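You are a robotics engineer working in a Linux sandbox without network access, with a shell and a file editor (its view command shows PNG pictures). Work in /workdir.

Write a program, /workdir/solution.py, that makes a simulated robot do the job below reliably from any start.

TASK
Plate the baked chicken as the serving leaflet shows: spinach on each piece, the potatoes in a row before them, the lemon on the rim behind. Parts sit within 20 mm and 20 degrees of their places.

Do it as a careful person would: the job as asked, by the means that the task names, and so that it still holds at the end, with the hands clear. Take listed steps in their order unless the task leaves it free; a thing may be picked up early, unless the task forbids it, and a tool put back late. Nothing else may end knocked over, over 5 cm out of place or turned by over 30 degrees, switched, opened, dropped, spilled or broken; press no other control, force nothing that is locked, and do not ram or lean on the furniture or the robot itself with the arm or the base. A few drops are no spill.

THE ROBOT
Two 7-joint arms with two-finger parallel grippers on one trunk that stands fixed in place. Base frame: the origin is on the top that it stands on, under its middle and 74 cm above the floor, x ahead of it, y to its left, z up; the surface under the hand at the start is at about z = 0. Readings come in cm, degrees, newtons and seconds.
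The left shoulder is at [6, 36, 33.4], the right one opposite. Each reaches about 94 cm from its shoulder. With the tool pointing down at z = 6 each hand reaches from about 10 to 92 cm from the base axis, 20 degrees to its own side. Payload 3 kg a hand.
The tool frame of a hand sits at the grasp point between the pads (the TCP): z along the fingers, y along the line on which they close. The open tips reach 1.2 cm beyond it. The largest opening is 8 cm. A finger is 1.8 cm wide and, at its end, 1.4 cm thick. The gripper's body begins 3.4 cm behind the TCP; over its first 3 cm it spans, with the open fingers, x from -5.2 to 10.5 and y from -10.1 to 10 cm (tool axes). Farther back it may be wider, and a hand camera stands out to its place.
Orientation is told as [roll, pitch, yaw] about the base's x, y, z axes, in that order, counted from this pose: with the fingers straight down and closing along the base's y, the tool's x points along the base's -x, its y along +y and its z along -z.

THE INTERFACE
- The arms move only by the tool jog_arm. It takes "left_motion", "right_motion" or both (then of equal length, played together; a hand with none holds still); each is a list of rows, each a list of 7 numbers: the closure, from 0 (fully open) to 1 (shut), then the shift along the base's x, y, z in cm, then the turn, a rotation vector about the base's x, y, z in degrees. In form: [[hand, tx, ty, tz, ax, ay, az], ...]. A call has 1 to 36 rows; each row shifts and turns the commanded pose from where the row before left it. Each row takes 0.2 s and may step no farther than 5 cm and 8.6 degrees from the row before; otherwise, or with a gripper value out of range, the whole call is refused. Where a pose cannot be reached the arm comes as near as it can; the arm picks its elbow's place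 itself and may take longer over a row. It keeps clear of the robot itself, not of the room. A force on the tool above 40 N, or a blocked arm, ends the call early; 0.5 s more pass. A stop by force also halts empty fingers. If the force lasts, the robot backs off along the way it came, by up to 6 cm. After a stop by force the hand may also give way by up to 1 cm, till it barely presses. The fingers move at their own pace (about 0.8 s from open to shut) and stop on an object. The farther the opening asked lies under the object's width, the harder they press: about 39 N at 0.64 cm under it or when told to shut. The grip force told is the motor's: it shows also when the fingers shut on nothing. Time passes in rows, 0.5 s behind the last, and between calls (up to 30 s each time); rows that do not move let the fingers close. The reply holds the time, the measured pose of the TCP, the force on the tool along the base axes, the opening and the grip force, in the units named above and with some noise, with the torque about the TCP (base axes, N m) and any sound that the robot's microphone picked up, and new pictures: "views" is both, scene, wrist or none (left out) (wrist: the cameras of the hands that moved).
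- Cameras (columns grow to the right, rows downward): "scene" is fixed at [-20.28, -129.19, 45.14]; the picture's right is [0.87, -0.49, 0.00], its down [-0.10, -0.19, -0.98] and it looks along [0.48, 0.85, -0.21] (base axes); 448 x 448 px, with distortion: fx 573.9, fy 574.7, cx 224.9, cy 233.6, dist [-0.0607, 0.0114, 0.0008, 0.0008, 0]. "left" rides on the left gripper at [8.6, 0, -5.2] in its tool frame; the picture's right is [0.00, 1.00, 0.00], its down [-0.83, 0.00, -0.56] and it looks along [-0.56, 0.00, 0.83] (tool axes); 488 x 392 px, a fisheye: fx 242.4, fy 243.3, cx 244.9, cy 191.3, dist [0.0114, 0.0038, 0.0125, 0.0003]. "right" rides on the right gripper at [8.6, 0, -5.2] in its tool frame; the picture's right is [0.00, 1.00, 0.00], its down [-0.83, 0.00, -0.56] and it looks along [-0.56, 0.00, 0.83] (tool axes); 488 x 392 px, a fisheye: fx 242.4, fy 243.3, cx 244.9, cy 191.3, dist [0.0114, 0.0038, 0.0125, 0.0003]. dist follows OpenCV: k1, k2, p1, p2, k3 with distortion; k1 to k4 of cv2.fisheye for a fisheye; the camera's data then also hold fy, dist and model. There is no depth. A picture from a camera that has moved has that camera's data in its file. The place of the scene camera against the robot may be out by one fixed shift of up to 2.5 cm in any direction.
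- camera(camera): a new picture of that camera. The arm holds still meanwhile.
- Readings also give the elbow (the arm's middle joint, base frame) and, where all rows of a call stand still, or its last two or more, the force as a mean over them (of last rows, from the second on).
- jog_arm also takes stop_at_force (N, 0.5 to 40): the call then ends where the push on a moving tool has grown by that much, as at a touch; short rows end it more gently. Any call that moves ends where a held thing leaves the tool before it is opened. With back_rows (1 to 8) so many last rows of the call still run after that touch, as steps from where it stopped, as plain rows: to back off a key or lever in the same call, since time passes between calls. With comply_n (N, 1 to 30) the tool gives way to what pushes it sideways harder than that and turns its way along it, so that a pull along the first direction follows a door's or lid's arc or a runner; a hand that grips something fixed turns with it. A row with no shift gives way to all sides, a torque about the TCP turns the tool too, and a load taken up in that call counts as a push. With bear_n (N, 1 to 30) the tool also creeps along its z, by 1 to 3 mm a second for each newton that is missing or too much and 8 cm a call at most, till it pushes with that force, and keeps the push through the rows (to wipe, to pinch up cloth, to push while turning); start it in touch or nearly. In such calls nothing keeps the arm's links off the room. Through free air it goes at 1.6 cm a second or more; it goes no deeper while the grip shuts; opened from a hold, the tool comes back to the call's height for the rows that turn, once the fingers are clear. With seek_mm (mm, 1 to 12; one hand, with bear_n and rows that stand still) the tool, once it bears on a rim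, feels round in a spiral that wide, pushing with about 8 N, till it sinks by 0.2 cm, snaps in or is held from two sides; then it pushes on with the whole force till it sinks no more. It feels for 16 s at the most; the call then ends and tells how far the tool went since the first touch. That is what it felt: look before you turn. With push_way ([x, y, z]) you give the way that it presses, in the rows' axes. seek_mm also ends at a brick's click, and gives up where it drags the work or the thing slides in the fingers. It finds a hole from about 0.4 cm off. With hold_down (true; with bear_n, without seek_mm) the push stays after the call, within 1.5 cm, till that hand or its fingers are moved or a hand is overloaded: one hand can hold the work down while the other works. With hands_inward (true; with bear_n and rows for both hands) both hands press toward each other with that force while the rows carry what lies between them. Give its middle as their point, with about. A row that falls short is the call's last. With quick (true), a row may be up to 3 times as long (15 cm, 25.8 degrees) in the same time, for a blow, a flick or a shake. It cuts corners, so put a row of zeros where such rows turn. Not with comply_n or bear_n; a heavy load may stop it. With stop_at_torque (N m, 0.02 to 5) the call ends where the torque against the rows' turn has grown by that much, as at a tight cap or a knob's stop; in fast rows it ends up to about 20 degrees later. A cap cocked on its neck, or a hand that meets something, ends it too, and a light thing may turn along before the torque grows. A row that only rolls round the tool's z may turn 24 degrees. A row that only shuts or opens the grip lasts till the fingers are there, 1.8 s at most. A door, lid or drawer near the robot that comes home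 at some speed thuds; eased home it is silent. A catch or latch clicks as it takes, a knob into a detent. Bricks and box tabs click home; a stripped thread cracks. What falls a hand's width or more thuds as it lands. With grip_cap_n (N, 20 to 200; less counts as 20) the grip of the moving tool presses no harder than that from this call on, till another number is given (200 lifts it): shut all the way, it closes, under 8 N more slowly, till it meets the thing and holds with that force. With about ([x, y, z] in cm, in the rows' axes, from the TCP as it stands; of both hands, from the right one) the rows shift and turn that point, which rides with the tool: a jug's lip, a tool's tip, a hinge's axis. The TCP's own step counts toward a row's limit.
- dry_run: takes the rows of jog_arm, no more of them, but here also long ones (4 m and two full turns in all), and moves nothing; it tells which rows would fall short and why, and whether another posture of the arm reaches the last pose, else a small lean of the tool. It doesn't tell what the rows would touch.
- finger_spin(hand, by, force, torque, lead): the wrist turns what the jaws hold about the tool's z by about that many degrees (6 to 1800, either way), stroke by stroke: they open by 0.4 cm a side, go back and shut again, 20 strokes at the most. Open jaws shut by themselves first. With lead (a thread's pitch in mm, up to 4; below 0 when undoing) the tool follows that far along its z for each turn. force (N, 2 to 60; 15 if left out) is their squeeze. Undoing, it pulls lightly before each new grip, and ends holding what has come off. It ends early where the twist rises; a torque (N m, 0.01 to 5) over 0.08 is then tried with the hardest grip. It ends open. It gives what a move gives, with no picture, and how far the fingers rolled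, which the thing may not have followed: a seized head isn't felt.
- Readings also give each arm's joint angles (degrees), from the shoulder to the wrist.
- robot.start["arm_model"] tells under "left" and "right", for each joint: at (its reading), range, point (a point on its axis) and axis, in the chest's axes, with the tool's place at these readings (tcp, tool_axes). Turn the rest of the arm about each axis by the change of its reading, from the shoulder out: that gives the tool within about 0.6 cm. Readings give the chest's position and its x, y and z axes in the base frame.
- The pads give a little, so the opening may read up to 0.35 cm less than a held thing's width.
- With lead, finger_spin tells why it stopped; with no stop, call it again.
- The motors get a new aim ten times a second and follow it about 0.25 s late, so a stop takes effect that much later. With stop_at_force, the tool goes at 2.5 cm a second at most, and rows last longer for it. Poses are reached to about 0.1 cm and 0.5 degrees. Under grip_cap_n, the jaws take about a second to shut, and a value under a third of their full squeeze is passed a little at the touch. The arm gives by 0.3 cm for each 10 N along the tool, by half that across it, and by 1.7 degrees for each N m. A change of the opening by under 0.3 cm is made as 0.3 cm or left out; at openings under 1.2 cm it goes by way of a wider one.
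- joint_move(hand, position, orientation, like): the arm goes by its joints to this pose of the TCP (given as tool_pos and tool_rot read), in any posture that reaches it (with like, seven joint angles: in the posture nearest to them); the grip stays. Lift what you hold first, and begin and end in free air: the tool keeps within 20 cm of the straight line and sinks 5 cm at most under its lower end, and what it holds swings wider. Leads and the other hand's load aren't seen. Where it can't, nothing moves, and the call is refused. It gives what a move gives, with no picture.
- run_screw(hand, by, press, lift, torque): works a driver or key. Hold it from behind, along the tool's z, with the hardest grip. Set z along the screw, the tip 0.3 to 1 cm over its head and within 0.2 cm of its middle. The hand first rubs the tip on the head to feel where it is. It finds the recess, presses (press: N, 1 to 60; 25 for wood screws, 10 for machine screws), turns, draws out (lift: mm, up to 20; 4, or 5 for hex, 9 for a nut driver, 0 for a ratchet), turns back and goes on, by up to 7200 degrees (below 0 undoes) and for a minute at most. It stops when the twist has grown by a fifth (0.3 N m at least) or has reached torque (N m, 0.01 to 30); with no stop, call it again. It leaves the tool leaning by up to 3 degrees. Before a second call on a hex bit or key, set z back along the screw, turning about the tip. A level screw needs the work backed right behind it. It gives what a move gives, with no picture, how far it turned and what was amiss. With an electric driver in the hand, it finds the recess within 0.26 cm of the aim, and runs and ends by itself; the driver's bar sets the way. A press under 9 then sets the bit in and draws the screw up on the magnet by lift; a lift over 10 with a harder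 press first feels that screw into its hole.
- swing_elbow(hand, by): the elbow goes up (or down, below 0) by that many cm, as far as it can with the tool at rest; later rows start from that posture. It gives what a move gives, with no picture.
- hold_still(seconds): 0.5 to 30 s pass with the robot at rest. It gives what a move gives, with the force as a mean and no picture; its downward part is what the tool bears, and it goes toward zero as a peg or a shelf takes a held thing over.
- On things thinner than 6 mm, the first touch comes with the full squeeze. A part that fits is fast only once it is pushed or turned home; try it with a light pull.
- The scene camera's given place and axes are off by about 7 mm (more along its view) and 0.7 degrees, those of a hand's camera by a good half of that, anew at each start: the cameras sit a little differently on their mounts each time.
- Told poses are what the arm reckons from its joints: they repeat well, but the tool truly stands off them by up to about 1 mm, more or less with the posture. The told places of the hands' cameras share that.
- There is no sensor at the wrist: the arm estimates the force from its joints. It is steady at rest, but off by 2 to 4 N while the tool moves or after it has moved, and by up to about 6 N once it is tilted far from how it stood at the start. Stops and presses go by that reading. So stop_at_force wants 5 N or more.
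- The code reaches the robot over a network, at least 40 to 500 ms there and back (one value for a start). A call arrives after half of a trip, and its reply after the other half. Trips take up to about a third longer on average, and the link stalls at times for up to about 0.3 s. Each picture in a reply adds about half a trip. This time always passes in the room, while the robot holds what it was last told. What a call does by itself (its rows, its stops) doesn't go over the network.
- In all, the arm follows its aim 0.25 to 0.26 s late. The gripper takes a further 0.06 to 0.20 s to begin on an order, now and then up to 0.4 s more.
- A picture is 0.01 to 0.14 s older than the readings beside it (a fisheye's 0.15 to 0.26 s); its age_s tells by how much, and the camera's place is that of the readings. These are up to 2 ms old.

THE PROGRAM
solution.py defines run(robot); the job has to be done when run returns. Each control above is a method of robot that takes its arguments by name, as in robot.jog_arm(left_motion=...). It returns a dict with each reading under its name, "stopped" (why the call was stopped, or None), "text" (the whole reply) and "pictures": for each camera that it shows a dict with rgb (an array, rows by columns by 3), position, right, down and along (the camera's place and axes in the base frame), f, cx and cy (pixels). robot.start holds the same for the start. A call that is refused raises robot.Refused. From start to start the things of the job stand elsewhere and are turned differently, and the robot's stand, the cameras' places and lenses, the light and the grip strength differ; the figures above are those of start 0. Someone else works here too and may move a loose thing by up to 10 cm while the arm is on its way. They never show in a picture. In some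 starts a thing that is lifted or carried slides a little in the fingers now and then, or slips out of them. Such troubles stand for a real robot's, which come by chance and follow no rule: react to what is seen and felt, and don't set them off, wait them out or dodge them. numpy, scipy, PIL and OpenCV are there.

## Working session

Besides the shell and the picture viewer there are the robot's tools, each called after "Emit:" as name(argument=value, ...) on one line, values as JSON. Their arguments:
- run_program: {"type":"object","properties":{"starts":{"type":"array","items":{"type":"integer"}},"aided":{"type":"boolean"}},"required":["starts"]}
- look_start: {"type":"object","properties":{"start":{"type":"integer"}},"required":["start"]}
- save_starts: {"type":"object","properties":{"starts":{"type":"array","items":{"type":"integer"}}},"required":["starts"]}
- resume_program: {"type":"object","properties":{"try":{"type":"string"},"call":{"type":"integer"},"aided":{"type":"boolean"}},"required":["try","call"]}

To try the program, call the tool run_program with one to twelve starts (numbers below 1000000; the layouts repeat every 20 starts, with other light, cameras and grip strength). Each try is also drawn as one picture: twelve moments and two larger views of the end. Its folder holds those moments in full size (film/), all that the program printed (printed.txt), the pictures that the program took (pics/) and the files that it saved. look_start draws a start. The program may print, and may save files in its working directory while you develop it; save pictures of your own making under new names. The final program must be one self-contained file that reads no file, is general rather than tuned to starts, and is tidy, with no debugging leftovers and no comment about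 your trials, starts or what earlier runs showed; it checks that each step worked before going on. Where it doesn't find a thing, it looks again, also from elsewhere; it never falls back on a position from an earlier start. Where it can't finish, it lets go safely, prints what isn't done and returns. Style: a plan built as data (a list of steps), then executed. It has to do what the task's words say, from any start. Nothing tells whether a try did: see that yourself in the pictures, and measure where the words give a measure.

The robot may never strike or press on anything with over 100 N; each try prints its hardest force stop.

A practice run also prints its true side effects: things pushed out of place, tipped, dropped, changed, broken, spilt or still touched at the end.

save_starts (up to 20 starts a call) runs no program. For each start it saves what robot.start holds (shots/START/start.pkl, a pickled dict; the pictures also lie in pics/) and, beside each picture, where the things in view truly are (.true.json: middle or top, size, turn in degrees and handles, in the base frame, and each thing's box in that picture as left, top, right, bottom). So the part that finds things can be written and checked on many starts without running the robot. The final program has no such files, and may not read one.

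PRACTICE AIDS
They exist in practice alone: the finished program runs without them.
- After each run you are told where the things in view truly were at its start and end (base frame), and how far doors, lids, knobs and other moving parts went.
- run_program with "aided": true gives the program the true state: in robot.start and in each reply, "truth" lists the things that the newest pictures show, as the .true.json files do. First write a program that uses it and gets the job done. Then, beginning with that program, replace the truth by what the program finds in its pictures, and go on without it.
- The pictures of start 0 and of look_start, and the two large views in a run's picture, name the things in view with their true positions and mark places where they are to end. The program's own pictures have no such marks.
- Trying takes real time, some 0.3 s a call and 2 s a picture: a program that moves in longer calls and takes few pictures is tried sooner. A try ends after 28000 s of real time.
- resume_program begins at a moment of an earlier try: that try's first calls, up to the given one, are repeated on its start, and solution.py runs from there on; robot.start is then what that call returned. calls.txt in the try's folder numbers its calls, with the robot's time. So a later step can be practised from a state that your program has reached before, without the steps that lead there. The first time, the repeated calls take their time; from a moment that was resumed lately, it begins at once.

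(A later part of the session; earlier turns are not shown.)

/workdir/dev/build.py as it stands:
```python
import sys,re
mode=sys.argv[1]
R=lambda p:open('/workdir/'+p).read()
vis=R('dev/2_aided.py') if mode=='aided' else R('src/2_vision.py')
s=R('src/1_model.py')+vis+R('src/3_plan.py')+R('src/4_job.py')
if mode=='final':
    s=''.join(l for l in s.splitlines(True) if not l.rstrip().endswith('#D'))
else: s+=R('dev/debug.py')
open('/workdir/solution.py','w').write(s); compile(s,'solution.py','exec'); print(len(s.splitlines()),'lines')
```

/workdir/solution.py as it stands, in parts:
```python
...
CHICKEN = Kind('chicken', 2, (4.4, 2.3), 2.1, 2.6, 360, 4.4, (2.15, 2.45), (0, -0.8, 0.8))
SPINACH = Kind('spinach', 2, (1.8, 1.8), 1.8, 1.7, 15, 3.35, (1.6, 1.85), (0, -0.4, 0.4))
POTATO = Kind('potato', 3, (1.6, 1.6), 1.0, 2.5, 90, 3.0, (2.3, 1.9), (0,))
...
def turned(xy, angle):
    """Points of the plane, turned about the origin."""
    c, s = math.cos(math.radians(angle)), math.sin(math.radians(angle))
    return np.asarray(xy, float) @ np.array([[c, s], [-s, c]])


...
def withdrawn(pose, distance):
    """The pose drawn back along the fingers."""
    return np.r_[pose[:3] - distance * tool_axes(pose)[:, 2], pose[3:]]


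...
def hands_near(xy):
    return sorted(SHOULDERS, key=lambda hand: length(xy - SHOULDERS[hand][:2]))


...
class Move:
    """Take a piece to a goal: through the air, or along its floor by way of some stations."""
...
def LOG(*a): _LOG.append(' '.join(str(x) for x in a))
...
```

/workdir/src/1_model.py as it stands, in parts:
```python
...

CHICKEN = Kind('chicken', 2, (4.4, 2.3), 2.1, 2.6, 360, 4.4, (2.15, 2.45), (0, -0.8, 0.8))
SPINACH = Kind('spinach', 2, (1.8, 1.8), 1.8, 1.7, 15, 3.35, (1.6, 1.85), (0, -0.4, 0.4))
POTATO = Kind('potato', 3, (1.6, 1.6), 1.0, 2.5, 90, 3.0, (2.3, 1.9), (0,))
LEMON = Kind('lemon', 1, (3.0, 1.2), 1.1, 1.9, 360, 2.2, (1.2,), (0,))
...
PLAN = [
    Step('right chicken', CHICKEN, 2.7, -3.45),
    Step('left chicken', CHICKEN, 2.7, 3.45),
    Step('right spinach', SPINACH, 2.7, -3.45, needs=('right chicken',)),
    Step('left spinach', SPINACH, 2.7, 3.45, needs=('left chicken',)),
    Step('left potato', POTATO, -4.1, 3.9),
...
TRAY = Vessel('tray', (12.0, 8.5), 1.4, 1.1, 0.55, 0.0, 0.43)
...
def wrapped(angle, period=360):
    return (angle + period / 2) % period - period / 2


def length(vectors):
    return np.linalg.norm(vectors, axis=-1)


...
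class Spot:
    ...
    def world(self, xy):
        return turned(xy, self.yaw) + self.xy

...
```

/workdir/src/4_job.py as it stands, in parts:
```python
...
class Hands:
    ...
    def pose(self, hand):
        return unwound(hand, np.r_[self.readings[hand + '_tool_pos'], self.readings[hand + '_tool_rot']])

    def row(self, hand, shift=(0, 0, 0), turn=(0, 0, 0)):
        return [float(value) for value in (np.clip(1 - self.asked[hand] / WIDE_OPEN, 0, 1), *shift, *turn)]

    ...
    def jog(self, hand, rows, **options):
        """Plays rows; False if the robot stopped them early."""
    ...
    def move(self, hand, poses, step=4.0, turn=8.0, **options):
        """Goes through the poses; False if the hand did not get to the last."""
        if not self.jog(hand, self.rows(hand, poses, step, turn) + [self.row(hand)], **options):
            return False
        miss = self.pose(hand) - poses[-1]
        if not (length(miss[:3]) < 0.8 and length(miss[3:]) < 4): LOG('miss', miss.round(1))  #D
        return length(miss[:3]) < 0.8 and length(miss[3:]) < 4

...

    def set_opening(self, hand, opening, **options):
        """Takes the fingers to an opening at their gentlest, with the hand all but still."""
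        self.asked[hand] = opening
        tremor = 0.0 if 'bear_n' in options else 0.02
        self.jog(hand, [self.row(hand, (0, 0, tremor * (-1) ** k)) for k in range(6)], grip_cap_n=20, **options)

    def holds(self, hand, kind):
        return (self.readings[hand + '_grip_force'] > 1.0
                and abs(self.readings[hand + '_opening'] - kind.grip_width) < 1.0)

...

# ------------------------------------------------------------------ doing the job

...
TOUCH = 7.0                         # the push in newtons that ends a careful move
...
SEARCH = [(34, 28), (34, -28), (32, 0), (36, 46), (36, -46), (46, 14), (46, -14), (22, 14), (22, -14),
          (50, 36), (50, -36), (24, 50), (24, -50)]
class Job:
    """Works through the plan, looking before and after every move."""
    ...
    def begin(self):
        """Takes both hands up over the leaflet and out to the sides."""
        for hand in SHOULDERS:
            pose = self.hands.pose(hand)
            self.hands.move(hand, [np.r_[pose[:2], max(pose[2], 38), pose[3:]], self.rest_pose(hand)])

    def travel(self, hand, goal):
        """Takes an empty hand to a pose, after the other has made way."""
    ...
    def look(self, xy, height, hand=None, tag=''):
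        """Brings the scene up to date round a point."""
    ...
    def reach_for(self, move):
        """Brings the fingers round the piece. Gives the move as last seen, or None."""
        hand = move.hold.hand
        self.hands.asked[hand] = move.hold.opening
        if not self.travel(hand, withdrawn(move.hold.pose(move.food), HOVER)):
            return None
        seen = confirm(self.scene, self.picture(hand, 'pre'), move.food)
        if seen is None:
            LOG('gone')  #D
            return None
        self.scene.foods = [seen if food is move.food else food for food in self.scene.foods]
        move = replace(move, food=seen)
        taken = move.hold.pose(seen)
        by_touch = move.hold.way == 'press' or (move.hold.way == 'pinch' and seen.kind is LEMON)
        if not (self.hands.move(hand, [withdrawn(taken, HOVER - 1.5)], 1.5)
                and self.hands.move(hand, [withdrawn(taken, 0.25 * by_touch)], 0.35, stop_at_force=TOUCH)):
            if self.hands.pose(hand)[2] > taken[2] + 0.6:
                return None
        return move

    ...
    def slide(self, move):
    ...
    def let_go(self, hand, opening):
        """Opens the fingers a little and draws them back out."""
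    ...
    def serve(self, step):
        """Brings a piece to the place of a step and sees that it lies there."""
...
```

Emit:
run_program(starts=[33,20], aided=true)

```text
start 33: the program ran to its end; ended at 395 s after 312 calls; force stops 0; side effects: none; picture: runs/019_start33/film.png
truly, at the start (base frame, cm): flowered serving plate middle [34.8, 7.0, 1.1], turned -84.0 degrees; baked chicken piece middle [32.3, 40.7, 1.7], turned -7.0 degrees; creamed spinach clump middle [48.2, 39.6, 1.3], turned -126.0 degrees; baked chicken piece middle [32.3, 32.3, 1.7], turned 7.0 degrees; creamed spinach clump middle [43.9, 30.1, 1.3], turned 56.0 degrees; roast potato middle [30.3, -14.5, 1.7], turned -90.0 degrees; roast potato middle [32.8, -21.5, 1.7], turned -50.0 degrees; roast potato middle [37.3, -15.0, 1.7], turned -10.0 degrees; lemon wedge middle [45.5, -13.6, 1.3], turned 63.0 degrees; serving leaflet middle [63.1, 6.7, 13.3], turned -90.0 degrees; small foil-lined pan middle [37.3, 36.5, 1.8], turned -90.0 degrees; steel tray middle [37.3, -18.0, 0.6], turned -90.0 degrees
truly, at the end (base frame, cm): flowered serving plate middle [34.8, 7.0, 1.1], turned -84.0 degrees; baked chicken piece middle [32.3, 40.7, 1.7], turned -7.0 degrees; creamed spinach clump middle [48.2, 39.6, 1.3], turned -126.0 degrees; baked chicken piece middle [32.3, 32.3, 1.7], turned 7.0 degrees; creamed spinach clump middle [43.9, 30.1, 1.3], turned 56.0 degrees; roast potato middle [30.4, -14.5, 1.7], turned -91.0 degrees; roast potato middle [32.7, -21.7, 1.7], turned -44.0 degrees; roast potato middle [37.2, -15.1, 1.7], turned -11.0 degrees; lemon wedge middle [45.5, -13.6, 1.3], turned 63.0 degrees; steel tray middle [37.3, -18.0, 0.6],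 turned -90.0 degrees; serving leaflet middle [63.1, 6.7, 13.3], turned -90.0 degrees
3.05 A trem 3.08/2 2.97/4 2.99/5 2.97/4 2.98/4 2.97/4 2.98/4
3.05 B zero 3.10/7 2.98/5 2.98/4 2.98/4 2.98/5 2.99/4 2.98/5
3.05 C st zero 2.98/5 2.98/4 2.98/4 2.98/4 2.99/4 2.98/4 2.97/4
3.05 D st trem 2.99/4 2.98/5 2.97/4 2.98/4 2.98/4 2.99/4 2.98/5
3.0 A trem 3.07/2 3.08/3 3.07/2 3.07/3 3.07/3 3.07/2 3.07/3
3.0 B zero 3.07/3 3.08/3 3.07/3 3.07/3 3.07/3 3.07/3 3.07/3
3.0 C st zero 3.07/3 3.07/2 3.07/2 3.07/3 3.07/3 3.08/3 3.07/3
3.0 D st trem 3.08/3 3.07/3 3.08/3 3.07/3 3.07/3 3.07/3 3.06/3
2.95 A trem 2.76/21S 3.00/3 3.00/3 3.00/3 2.74/21S 3.00/3 3.00/3
2.95 B zero 2.74/22S 3.01/3 2.74/21S 3.01/3 3.02/2 2.74/21S 3.00/3
2.95 C st zero 3.02/2 3.00/3 3.02/2 3.00/3 3.00/2 3.02/2 3.00/3
2.95 D st trem 3.01/3 3.00/3 3.01/2 3.00/3 3.00/3 3.01/3 3.00/2

start 20: the program ran to its end; ended at 452 s after 312 calls; force stops 0; side effects: pl potato1 broken; picture: runs/019_start20/film.png
truly, at the start (base frame, cm): flowered serving plate middle [36.0, 2.1, 1.1], turned -96.0 degrees; baked chicken piece middle [32.3, 35.7, 1.7], turned -7.0 degrees; creamed spinach clump middle [44.6, 33.6, 1.3], turned 95.0 degrees; baked chicken piece middle [32.3, 27.3, 1.7], turned 7.0 degrees; creamed spinach clump middle [47.8, 24.5, 1.3], turned -159.0 degrees; roast potato middle [29.3, -20.7, 1.7], turned -87.0 degrees; roast potato middle [32.2, -27.5, 1.7], turned -47.0 degrees; roast potato middle [35.4, -19.9, 1.7], turned -41.0 degrees; lemon wedge middle [40.2, -30.4, 1.3], turned -169.0 degrees; serving leaflet middle [62.9, 3.4, 13.3], turned -91.0 degrees; small foil-lined pan middle [37.3, 31.5, 1.8], turned -90.0 degrees; steel tray middle [36.4, -23.8, 0.6], turned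 -87.0 degrees
truly, at the end (base frame, cm): flowered serving plate middle [36.0, 2.1, 1.1], turned -96.0 degrees; baked chicken piece middle [32.3, 35.7, 1.7], turned -7.0 degrees; creamed spinach clump middle [44.6, 33.6, 1.3], turned 95.0 degrees; baked chicken piece middle [32.3, 27.3, 1.7], turned 7.0 degrees; creamed spinach clump middle [47.8, 24.5, 1.3], turned -159.0 degrees; roast potato middle [29.3, -20.7, 1.7], turned -87.0 degrees; roast potato middle [32.1, -27.6, 1.7], turned -45.0 degrees; roast potato middle [35.3, -20.0, 1.7], turned -41.0 degrees; lemon wedge middle [40.2, -30.4, 1.3], turned -169.0 degrees; steel tray middle [36.5, -23.8, 0.6], turned -87.0 degrees; serving leaflet middle [62.9, 3.4, 13.3], turned -91.0 degrees
3.05 A trem 3.06/2S 2.96/5 2.98/6 2.96/6 3.09/2 2.96/5 2.96/5
3.05 B zero 2.90/8 2.91/8 2.99/5 2.91/8 3.06/3S 2.96/6 2.96/5
3.05 C st zero 3.07/2 3.07/2 2.98/5 3.07/3 2.91/9 2.91/8 2.96/5
3.05 D st trem 2.96/6 2.98/6 2.96/5 2.96/6 3.07/2 3.07/3 2.96/5
3.0 A trem 3.04/3 2.96/0 2.96/0 2.96/0 2.96/0 2.96/0 2.96/0
3.0 B zero 2.69/2S 2.96/0 2.96/0 2.96/0 2.96/0 2.96/0 2.96/0
3.0 C st zero 2.96/0 2.96/0 2.96/0 2.96/0 2.96/0 2.96/0 2.96/0
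3.0 D st trem 2.96/0 2.96/0 2.96/0 2.96/0 2.96/0 2.96/0 2.96/0
2.95 A trem 3.04/3 3.02/4 3.02/4 3.02/4 3.02/4 3.02/4 3.02/4
2.95 B zero 3.02/4 3.02/4 3.02/4 3.02/4 3.02/4 3.02/4 3.02/4
2.95 C st zero 3.02/4 3.02/4 3.02/4 3.02/4 3.02/4 3.02/4 3.02/4
2.95 D st trem 3.02/4 3.02/4 3.02/5 3.02/4 3.02/4 3.02/4 3.02/4
```

```bash
cd /workdir && cat > dev/exp_grip.py <<'E'

def run(robot):
    job=Job(robot); job.begin(); job.look(SEARCH[2],36,'right'); job.look(SEARCH[1],33); job.look(SEARCH[0],33); H=job.hands
    rng=np.random.default_rng(1)
    def call(h,ws):
        rows=[]
        for k,w in enumerate(ws):
            H.asked[h]=w; rows.append(H.row(h))
        H.readings=robot.jog_arm(**{h+'_motion':rows})
        return bool(H.readings['stopped'])
    for kind,ws in ((CHICKEN,(4.55,4.5,4.45,4.4,4.35)),(SPINACH,(3.5,3.45,3.4,3.35,3.3)),(POTATO,(3.1,3.05,3.0,2.95))):
      for f in sorted([f for f in job.scene.foods if f.kind is kind],key=lambda f:-f.xy[0])[:2]:
        h=hands_near(f.xy)[0]; c=[q for p in (0,10,20) for q in job.planner.holds(h,f,'pinch',p) if q[1]>.5]
        if not c: continue
        hold=c[0][2]; H.asked[h]=hold.opening; p=hold.pose(f)
        job.travel(h,withdrawn(p,6)); H.move(h,[p],1.5); o=[]
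        for w in ws:
            o.append('| %.2f:'%w)
            for rep in range(3):
                H.move(h,[p+[*turned([0,rng.uniform(-.2,.2)],p[5]),0,0,0,rng.uniform(-4,4)]]); st=call(h,[w+.45]*2)|call(h,[w]*3)
                o.append('%.2f/%.1f%s'%(H.readings[h+'_opening'],H.readings[h+'_grip_force'],'S'*st))
                call(h,[hold.opening]*2)
        print(kind.name[0],hold.pitch,' '.join(o)); job.let_go(h,hold.opening)
E
sed -i 's/, grip_cap_n=20, \*\*options)/, **options)/' src/4_job.py; python3 dev/build.py aided && cat dev/exp_grip.py >> solution.py
```

```text
868 lines
```

Emit:
run_program(starts=[20,38], aided=true)

```text
start 20: the program ran to its end; ended at 446 s after 306 calls; force stops 0; side effects: none; picture: runs/020_start20/film.png
truly, at the start (base frame, cm): flowered serving plate middle [36.0, 2.1, 1.1], turned -96.0 degrees; baked chicken piece middle [32.3, 35.7, 1.7], turned -7.0 degrees; creamed spinach clump middle [44.6, 33.6, 1.3], turned 95.0 degrees; baked chicken piece middle [32.3, 27.3, 1.7], turned 7.0 degrees; creamed spinach clump middle [47.8, 24.5, 1.3], turned -159.0 degrees; roast potato middle [29.3, -20.7, 1.7], turned -87.0 degrees; roast potato middle [32.2, -27.5, 1.7], turned -47.0 degrees; roast potato middle [35.4, -19.9, 1.7], turned -41.0 degrees; lemon wedge middle [40.2, -30.4, 1.3], turned -169.0 degrees; serving leaflet middle [62.9, 3.4, 13.3], turned -91.0 degrees; small foil-lined pan middle [37.3, 31.5, 1.8], turned -90.0 degrees; steel tray middle [36.4, -23.8, 0.6], turned -87.0 degrees
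truly, at the end (base frame, cm): flowered serving plate middle [36.0, 2.1, 1.1], turned -96.0 degrees; baked chicken piece middle [32.4, 35.5, 1.7], turned -5.0 degrees; creamed spinach clump middle [44.6, 33.5, 1.3], turned 95.0 degrees; baked chicken piece middle [32.3, 27.4, 1.7], turned 8.0 degrees; creamed spinach clump middle [47.8, 24.5, 1.3], turned -159.0 degrees; roast potato middle [29.3, -20.7, 1.7], turned -87.0 degrees; roast potato middle [32.1, -27.5, 1.7], turned -46.0 degrees; roast potato middle [35.3, -20.0, 1.7], turned -40.0 degrees; lemon wedge middle [40.2, -30.4, 1.3], turned -169.0 degrees; steel tray middle [36.4, -23.8, 0.6], turned -87.0 degrees; serving leaflet middle [62.9, 3.4, 13.3], turned -91.0 degrees
c 10 | 4.55: 4.45/4.8 4.56/0.6 4.58/1.8 | 4.50: 4.52/2.7 4.17/27.4S 4.51/0.1 | 4.45: 4.46/2.0 4.49/1.4 4.36/6.5 | 4.40: 4.36/6.5 4.42/3.2 4.34/6.6 | 4.35: 4.42/3.1 4.41/3.3 4.39/3.8
c 10 | 4.55: 4.55/2.0 4.58/1.1 4.58/1.1 | 4.50: 4.52/2.0 4.41/5.9 4.38/9.2 | 4.45: 4.42/6.3S 4.50/3.2 4.49/3.8 | 4.40: 4.49/3.8 4.47/4.4 4.47/4.1 | 4.35: 4.49/4.8 4.47/4.0 4.47/4.7
s 0 | 3.50: 3.51/1.7 3.54/1.3 3.41/6.0 | 3.45: 3.48/2.8 3.38/5.6S 3.38/5.2 | 3.40: 3.46/3.3 3.45/3.3 3.35/0.1 | 3.35: 3.35/0.0 3.35/0.1 3.35/0.1 | 3.30: 3.28/1.2 3.30/1.1 3.31/0.9
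p 0 | 3.10: 3.13/1.2 2.98/4.7 3.12/1.4 | 3.05: 3.08/2.9 2.96/5.5 2.98/5.6 | 3.00: 3.06/2.9 3.04/3.8 2.96/5.7 | 2.95: 3.04/3.1 3.02/3.9 3.02/4.3
p 10 | 3.10: 2.98/4.6 3.11/1.7 2.99/5.6 | 3.05: 2.96/6.1 2.98/5.4 2.98/5.7 | 3.00: 3.06/2.5 2.96/5.5 3.06/3.1 | 2.95: 3.03/3.6 3.03/4.4 3.02/4.1

start 38: the program ran to its end; ended at 559 s after 370 calls; force stops 0; side effects: none; picture: runs/020_start38/film.png
truly, at the start (base frame, cm): flowered serving plate middle [36.5, 2.6, 1.1], turned -86.0 degrees; baked chicken piece middle [32.3, 35.7, 1.7], turned -7.0 degrees; creamed spinach clump middle [41.2, 32.9, 1.3], turned 1.0 degrees; baked chicken piece middle [32.3, 27.3, 1.7], turned 7.0 degrees; creamed spinach clump middle [42.0, 24.0, 1.3], turned 113.0 degrees; roast potato middle [28.9, -22.8, 1.7], turned -86.0 degrees; roast potato middle [31.9, -29.7, 1.7], turned -46.0 degrees; roast potato middle [35.9, -22.9, 1.7], turned -6.0 degrees; lemon wedge middle [43.6, -23.3, 1.3], turned -138.0 degrees; small foil-lined pan middle [37.3, 31.5, 1.8], turned -90.0 degrees; serving leaflet middle [63.4, 3.2, 13.3], turned -90.0 degrees; steel tray middle [36.1, -25.8, 0.6], turned -86.0 degrees
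truly, at the end (base frame, cm): flowered serving plate middle [36.5, 2.6, 1.1], turned -86.0 degrees; baked chicken piece middle [32.4, 35.6, 1.7], turned -6.0 degrees; creamed spinach clump middle [41.2, 33.0, 1.3], turned 3.0 degrees; baked chicken piece middle [32.4, 27.5, 1.7], turned 8.0 degrees; creamed spinach clump middle [41.8, 24.1, 1.3], turned 111.0 degrees; roast potato middle [28.9, -22.8, 1.7], turned -86.0 degrees; roast potato middle [32.0, -29.7, 1.7], turned -47.0 degrees; roast potato middle [35.9, -23.0, 1.7], turned -6.0 degrees; lemon wedge middle [43.6, -23.3, 1.3], turned -138.0 degrees; steel tray middle [36.1, -25.8, 0.6], turned -86.0 degrees; serving leaflet middle [63.4, 3.2, 13.3], turned -90.0 degrees
c 10 | 4.55: 4.45/5.4 4.59/0.0 4.59/0.5 | 4.50: 4.54/2.2 4.23/26.0 4.45/6.2 | 4.45: 4.51/2.4 4.51/2.8 4.51/3.4 | 4.40: 4.51/3.8 4.48/3.6 4.48/3.5 | 4.35: 4.48/3.2 4.42/3.3S 4.48/4.5
c 10 | 4.55: 4.59/0.9 4.59/0.1 4.45/4.7 | 4.50: 4.51/1.9 4.45/6.2 4.23/26.8 | 4.45: 4.51/2.3 4.51/3.3 4.51/3.6 | 4.40: 4.48/3.5 4.51/3.6 4.51/3.9 | 4.35: 4.51/4.1 4.45/5.5 4.48/4.4
s 0 | 3.50: 3.50/0.4 3.50/0.7 3.50/0.0 | 3.45: 3.44/1.6 3.47/1.0 3.47/0.5 | 3.40: 3.42/2.1 3.42/0.1 3.42/0.0 | 3.35: 3.33/0.1 3.33/0.1 3.33/0.1 | 3.30: 3.19/5.5 3.33/0.6 3.33/0.0
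s 0 | 3.50: 3.47/0.0 3.50/0.3 3.50/0.8 | 3.45: 3.44/1.3 3.47/0.5 3.50/0.6 | 3.40: 3.44/1.9 3.33/5.4 3.33/5.5 | 3.35: 3.39/2.7 3.39/0.1 3.25/5.2 | 3.30: 3.33/2.5 3.28/8.8 3.33/1.6
p 0 | 3.10: 3.14/0.9 3.00/5.4 3.14/1.3 | 3.05: 3.08/2.2 3.00/5.3 3.02/0.3 | 3.00: 3.05/0.9 3.05/0.2 3.00/1.2 | 2.95: 2.86/4.7 2.97/1.2 3.00/1.1
p 10 | 3.10: 3.11/1.5 3.00/4.8 3.14/1.1 | 3.05: 3.11/2.2 3.00/5.2 3.05/0.1 | 3.00: 2.97/0.6 2.97/0.4 2.97/0.1 | 2.95: 2.97/0.1 2.97/0.0 2.97/0.0
```

```bash
cd /workdir && python3 - <<'E'
s=open('src/4_job.py').read()
a=s.index('    def set_opening'); b=s.index('# ------------------------------------------------------------------ doing')
s=s[:a]+'''    def set_opening(self, hand, opening, rows=3, **options):
        self.asked[hand] = opening
        self.jog(hand, [self.row(hand)] * rows, **options)

    def holds(self, hand, kind):
        return (self.readings[hand + '_grip_force'] > 0.7
                and abs(self.readings[hand + '_opening'] - kind.grip_width) < 1.0)

    def pinch(self, hand, kind, **options):
        """Closes until the pads press lightly, always from just outside the piece so that they
        meet it softly. False if nothing is there."""
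        for opening in kind.grip_width - np.arange(0, 0.7, 0.15):
            self.set_opening(hand, opening + 0.45, **options)
            self.set_opening(hand, opening, **options)
            LOG('pinch %.2f %.2f/%.1f' % (self.asked[hand], self.readings[hand + '_opening'], self.readings[hand + '_grip_force']))  #D
            if self.readings[hand + '_grip_force'] > 1.6:
                break
        return self.holds(hand, kind)


'''+s[b:]
s=s.replace("[withdrawn(taken, 0.25 * by_touch)], 0.35, stop_at_force=TOUCH)):","[withdrawn(taken, 0.8)], 0.45, stop_at_force=TOUCH)\n                and self.hands.move(hand, [withdrawn(taken, -0.25 * by_touch)], 0.15, stop_at_force=TOUCH)):")
s=s.replace("by_touch = move.hold.way == 'press' or (move.hold.way == 'pinch' and seen.kind is LEMON)","by_touch = move.hold.way == 'pinch' and seen.kind is LEMON")
open('src/4_job.py','w').write(s)
s=open('src/1_model.py').read()
s=s.replace("360, 4.4, (2.15","360, 4.35, (2.15").replace("15, 3.35,","15, 3.33,").replace("90, 3.0, (2.3","90, 2.97, (2.3")
open('src/1_model.py','w').write(s)
E
cat > dev/exp_lemon.py <<'E'

def run(robot):
    job=Job(robot); job.begin(); job.look(SEARCH[2],36,'right'); job.look(SEARCH[1],33); H=job.hands; h='right'; sc=job.scene
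    for st in PLAN[4:7]: job.serve(st)
    mid=sc.vessels[TRAY].world([2,0]); res={}
    def lemon():
        job.look(mid,20,h); return [f for f in sc.foods if f.kind is LEMON][0]
    def centre(f):
        for k in range(3):
            if length(f.xy-mid)<3.2: break
            d=mid-f.xy; want=math.degrees(math.atan2(d[1],d[0]))-90; turn=wrapped(want-f.yaw,180)
            c=[q for p in (0,10) for q in job.planner.holds(h,f,'cage',p) if abs(q[2].pose(f)[5]+turn-50)<120]
            m=job.reach_for(Move(f,replace(f,xy=mid,yaw=f.yaw+turn),c[0][2],(replace(f,xy=f.xy+.3*d,yaw=f.yaw+turn*.7),)))
            if m: job.slide(m)
            job.let_go(h,3.2); f=lemon()
        return f
    for rep in range(2):
      for bear,w in VARIANTS:
        f=centre(lemon()); c=sorted(job.planner.holds(h,f,'pinch',0),key=lambda q:abs(q[2].pose(f)[5]-60))
        if not c: continue
        m=job.reach_for(Move(f,f,c[0][2]))
        if not m: continue
        H.set_opening(h,2.9); H.set_opening(h,2.9,5,bear_n=bear); z=H.pose(h)[2]
        H.set_opening(h,w,6,bear_n=bear,**(dict(grip_cap_n=20) if w<2 else dict(grip_cap_n=200)))
        g=lambda:'%.2f/%.0f'%(H.readings[h+'_opening'],H.readings[h+'_grip_force'])
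        o='z%.2f '%z+g(); p=H.pose(h); p[2]+=1.3; t0=H.readings['time']
        ok=H.move(h,[p],.6) and H.holds(h,LEMON); o+='>'+g(); q=p.copy(); q[:2]=mid; sg=1 if p[5]<60 else -1
        for k in range(3):
            ok=ok and H.move(h,[q+[3.5,0,0,-6,0,60*sg],q+[-3.5,0,0,0,0,0]],2.5,7) and H.holds(h,LEMON)
        o+=' OK' if ok else ' lost@%.0fs'%(H.readings['time']-t0)
        if ok: H.move(h,[q-[0,0,1.1,0,0,0]],.5)
        H.set_opening(h,3.2,grip_cap_n=200); job.let_go(h,3.2); res.setdefault((bear,w),[]).append(o)
    for k,v in res.items(): print(*k,'|',' | '.join(v))
    open('log.txt','w').write('\n'.join(_LOG)+'\n')
VARIANTS=[(5,2.2),(10,2.25),(10,2.1),(10,1.7),(16,2.2),(16,1.7),(22,1.7)]
E
python3 dev/build.py aided && cat dev/exp_lemon.py >> solution.py
```

```text
867 lines
```

Emit:
run_program(starts=[38,28], aided=true)

```text
start 38: the program ran to its end; ended at 654 s after 323 calls; force stops 3, the hardest at 42 N; side effects: none; picture: runs/021_start38/film.png
truly, at the start (base frame, cm): flowered serving plate middle [36.5, 2.6, 1.1], turned -86.0 degrees; baked chicken piece middle [32.3, 35.7, 1.7], turned -7.0 degrees; creamed spinach clump middle [41.2, 32.9, 1.3], turned 1.0 degrees; baked chicken piece middle [32.3, 27.3, 1.7], turned 7.0 degrees; creamed spinach clump middle [42.0, 24.0, 1.3], turned 113.0 degrees; roast potato middle [28.9, -22.8, 1.7], turned -86.0 degrees; roast potato middle [31.9, -29.7, 1.7], turned -46.0 degrees; roast potato middle [35.9, -22.9, 1.7], turned -6.0 degrees; lemon wedge middle [43.6, -23.3, 1.3], turned -138.0 degrees; small foil-lined pan middle [37.3, 31.5, 1.8], turned -90.0 degrees; serving leaflet middle [63.4, 3.2, 13.3], turned -90.0 degrees; steel tray middle [36.1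, -25.8, 0.6], turned -86.0 degrees
truly, at the end (base frame, cm): flowered serving plate middle [36.5, 2.6, 1.1], turned -86.0 degrees; baked chicken piece middle [32.3, 35.7, 1.7], turned -7.0 degrees; creamed spinach clump middle [41.2, 32.9, 1.3], turned 1.0 degrees; baked chicken piece middle [32.3, 27.3, 1.7], turned 7.0 degrees; creamed spinach clump middle [42.0, 24.0, 1.3], turned 113.0 degrees; roast potato middle [32.2, 6.1, 1.9], turned -86.0 degrees; roast potato middle [32.8, -1.5, 1.9], turned -86.0 degrees; roast potato middle [31.3, 2.3, 1.9], turned 7.0 degrees; lemon wedge middle [38.0, -25.7, 1.3], turned -131.0 degrees; steel tray middle [36.9, -25.9, 0.6], turned -86.0 degrees; serving leaflet middle [63.4, 3.2, 13.3], turned -90.0 degrees
5 2.2 | z1.66 2.02/28>2.02/28 OK | z1.60 2.24/3>2.24/2 OK
10 2.25 | z1.63 2.30/0>2.30/1 lost@2s | z1.61 2.27/3>2.27/2 lost@1s
10 2.1 | z1.63 2.24/6>2.21/5 lost@13s | z1.59 2.27/5>2.21/4 lost@14s
10 1.7 | z1.60 2.04/14>1.82/7 lost@1s | z1.60 2.07/15>2.04/15 lost@15s
16 2.2 | z1.62 2.35/4>2.18/0 lost@2s | z1.62 2.27/5>2.24/3 OK
16 1.7 | z1.60 2.10/15>2.07/14 lost@11s | z1.61 2.10/16>2.04/14 OK
22 1.7 | z1.60 2.07/15>1.93/10 OK | z1.59 2.10/16>1.88/7 lost@1s

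start 28: the program ran to its end; ended at 695 s after 306 calls; force stops 2, the hardest at 53 N; side effects: none; picture: runs/021_start28/film.png
truly, at the start (base frame, cm): flowered serving plate middle [34.2, -0.6, 1.1], turned -91.0 degrees; baked chicken piece middle [32.3, 30.7, 1.7], turned -7.0 degrees; creamed spinach clump middle [43.5, 30.5, 1.3], turned -90.0 degrees; baked chicken piece middle [32.3, 22.3, 1.7], turned 7.0 degrees; creamed spinach clump middle [47.9, 19.6, 1.3], turned 112.0 degrees; roast potato middle [30.5, -24.2, 1.7], turned -90.0 degrees; roast potato middle [31.2, -31.4, 1.7], turned 133.0 degrees; roast potato middle [36.3, -26.0, 1.7], turned 12.0 degrees; lemon wedge middle [41.3, -30.2, 1.3], turned 98.0 degrees; serving leaflet middle [63.1, -0.3, 13.3], turned -89.0 degrees; steel tray middle [37.5, -27.7, 0.6], turned -90.0 degrees; small foil-lined pan middle [37.3, 26.5, 1.8], turned -90.0 degrees
truly, at the end (base frame, cm): flowered serving plate middle [34.2, -0.6, 1.1], turned -91.0 degrees; baked chicken piece middle [32.3, 30.7, 1.7], turned -7.0 degrees; creamed spinach clump middle [43.5, 30.5, 1.3], turned -90.0 degrees; baked chicken piece middle [32.3, 22.3, 1.7], turned 7.0 degrees; creamed spinach clump middle [47.9, 19.6, 1.3], turned 112.0 degrees; roast potato middle [30.1, -4.4, 1.9], turned -90.0 degrees; roast potato middle [30.3, 3.3, 1.9], turned 88.0 degrees; roast potato middle [29.2, -0.6, 1.9], turned 89.0 degrees; lemon wedge middle [39.7, -27.8, 1.3], turned 96.0 degrees; steel tray middle [39.0, -27.6, 0.6], turned -90.0 degrees; serving leaflet middle [63.1, -0.3, 13.3], turned -89.0 degrees
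5 2.2 | z1.64 2.28/6>2.28/4 OK | z1.61 2.24/4>2.24/4 OK
10 2.25 | z1.67 2.28/4>2.28/3 OK | z1.57 2.32/3>2.28/2 OK
10 2.1 | z1.66 2.24/8>2.17/4 OK | z1.58 2.24/7>2.20/6 OK
10 1.7 | z1.66 1.90/13>1.86/12 OK | z1.56 2.09/17>2.05/16 OK
16 2.2 | z1.65 2.24/0>2.17/0 lost@2s | z1.57 2.32/6>2.24/3 OK
16 1.7 | z1.59 2.05/17>1.86/14 OK | z1.59 2.05/18>1.75/5 lost@1s
22 1.7 | z1.59 1.79/7>1.60/0 lost@1s | z1.59 2.13/17>1.82/6 OK
```

```bash
cd /workdir && for s in 38 28; do grep -v "^  \[" runs/021_start$s/log.txt | cut -c1-140 | sed 's/stopped in//; s/(right hand): the//'; echo; done
```

```text
left potato right pinch  [ 28.9 -22.8   2.7   0.   10.    4. ] [32.1  6.2  2.9  0.  10.   4. ] 4.6
stop  row 3  held thing left the tool; the comma [ 29.  -22.8   2.8   0.2  10.    3.8]
pinch 2.97 2.55/20.4
lost 3.02 0.1
left potato right pinch  [ 28.9 -22.8   2.7   0.   10.    4. ] [32.1  6.2  2.9  0.  10.   4. ] 4.6
pinch 2.97 3.00/0.0
pinch 2.82 2.86/1.9
put 2.86/2.2
right potato right pinch  [ 31.9 -29.7   2.7   0.   10.   44. ] [32.7 -1.6  2.9  0.  10.   4. ] 4.6
pinch 2.97 3.05/3.3
put 3.05/3.0
middle potato right pinch  [ 35.9 -22.9   2.7   0.    0.   84. ] [31.2  2.2  2.9  0.   0.  94. ] 4.6
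pinch 2.97 3.05/3.0
put 3.05/2.8
stop  row 7  force on the tool changed by as muc [ 38.  -24.5   1.6   0.    0.  103.1]
stop  row 4  held thing left the tool; the comma [ 37.9 -24.5   1.7   0.    0.  103.1]
stop  row 8  force on the tool changed by as muc [ 3.820e+01 -2.570e+01  1.700e+00 -1.000e-01 -1.000e-01  1.029e+
stop  row 8  force on the tool changed by as muc [ 38.2 -25.7   1.6  -0.2  -0.2 103. ]
stop  row 5  held thing left the tool; the comma [ 37.6 -25.6   3.   -2.4   0.1  77.7]
stop  row 8  force on the tool changed by as muc [ 36.9 -25.6   1.6  -0.1  -0.2  82.8]
stop  row 2  force on the tool passed its limit  [ 37.  -25.5   2.    0.2   0.   82.7]
stop  row 7  force on the tool changed by as muc [ 36.8 -25.5   1.6  -0.1  -0.1  81.9]
stop  row 17  held thing left the tool; the comm [ 36.8 -25.7   3.   -2.1   0.1  63.4]
stop  row 8  force on the tool changed by as muc [ 37.3 -25.2   1.6  -0.2  -0.2  53.2]
stop  row 9  force on the tool passed its limit  [ 37.9 -25.6   1.9  -0.4  -0.3  52.6]
stop  row 8  force on the tool changed by as muc [ 37.9 -25.5   1.6  -0.3   0.1  52.8]
stop  row 9  force on the tool changed by as muc [ 38.1 -25.8   1.6   0.1  -0.1  52. ]
stop  row 3  held thing left the tool; the comma [ 38.1 -25.8   2.4   0.    0.   52. ]
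stop  row 8  force on the tool changed by as muc [ 38.2 -25.8   1.6  -0.1   0.2  52. ]
stop  row 9  held thing left the tool; the comma [ 39.9 -25.6   2.9  -4.8   0.1  97.5]
stop  row 8  force on the tool changed by as muc [ 39.8 -25.7   1.6   0.    0.   97.1]
stop  row 15  held thing left the tool; the comm [ 38.8 -25.6   2.9  -3.9   0.2  61.8]
stop  row 9  force on the tool changed by as muc [ 39.5 -24.9   1.6  -0.2   0.   48.9]
stop  row 7  force on the tool changed by as muc [ 38.  -25.6   1.6   0.   -0.2  48.8]
stop  row 7  force on the tool changed by as muc [ 38.1 -25.7   1.6  -0.1   0.   49.2]
stop  row 2  force on the tool passed its limit  [ 38.2 -25.7   2.    0.    0.   49.2]

left potato right pinch  [ 31.2 -31.4   2.7   0.   20.   43. ] [30.2  3.4  2.9  0.  20.  -1. ] 4.6
stop  row 3  held thing left the tool; the comma [ 31.2 -31.4   2.8   0.4  20.   43.5]
pinch 2.97 2.96/6.1
put 2.96/5.9
right potato right pinch  [ 30.5 -24.2   2.7   0.   10.    0. ] [30.  -4.4  2.9  0.  10.  -1. ] 4.6
pinch 2.97 3.04/3.5
put 3.04/3.3
middle potato right pinch  [ 36.3 -26.    2.7   0.    0.   12. ] [28.9 -0.5  2.9  0.   0.  89. ] 4.6
pinch 2.97 3.00/4.2
put 3.00/3.8
stop  row 8  force on the tool changed by as muc [ 41.3 -30.2   1.6   0.2   0.2  98.1]
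stop  row 7  force on the tool changed by as muc [ 39.6 -27.6   1.7   0.1   0.2  97.6]
stop  row 8  force on the tool changed by as muc [ 39.5 -27.8   1.7   0.1  -0.1  97.3]
stop  row 8  force on the tool changed by as muc [ 39.6 -27.6   1.7   0.2   0.1  96.9]
stop  row 7  force on the tool changed by as muc [ 39.7 -27.6   1.7   0.    0.   95.8]
stop  row 4  held thing left the tool; the comma [ 39.7 -27.6   1.7  -0.1   0.   95.8]
stop  row 9  force on the tool changed by as muc [ 39.7 -27.7   1.6   0.1   0.2  95.9]
stop  row 8  force on the tool changed by as muc [ 39.6 -27.7   1.6   0.1  -0.5  95.6]
stop  row 6  force on the tool passed its limit  [ 40.  -27.6   2.    0.1  -0.4  95.3]
stop  row 3  held thing left the tool; the comma [ 39.9 -27.7   2.6   0.1  -0.3  95.3]
stop  row 8  force on the tool changed by as muc [ 40.2 -27.6   1.6  -0.4   0.   95. ]
stop  row 8  force on the tool changed by as muc [ 39.6 -27.6   1.6   0.    0.1  95. ]
stop  row 8  force on the tool changed by as muc [ 39.5 -27.8   1.6  -0.1   0.2  94.8]
stop  row 8  force on the tool changed by as muc [ 39.5 -27.6   1.6   0.1   0.3  95.1]
stop  row 9  force on the tool changed by as muc [ 39.6 -27.8   1.6   0.4   0.1  94.9]
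stop  row 3  force on the tool passed its limit  [ 39.8 -27.8   2.1  -0.2   0.1  94.9]
stop  row 8  force on the tool changed by as muc [ 40.1 -27.5   1.6   0.1  -0.1  94.9]
```

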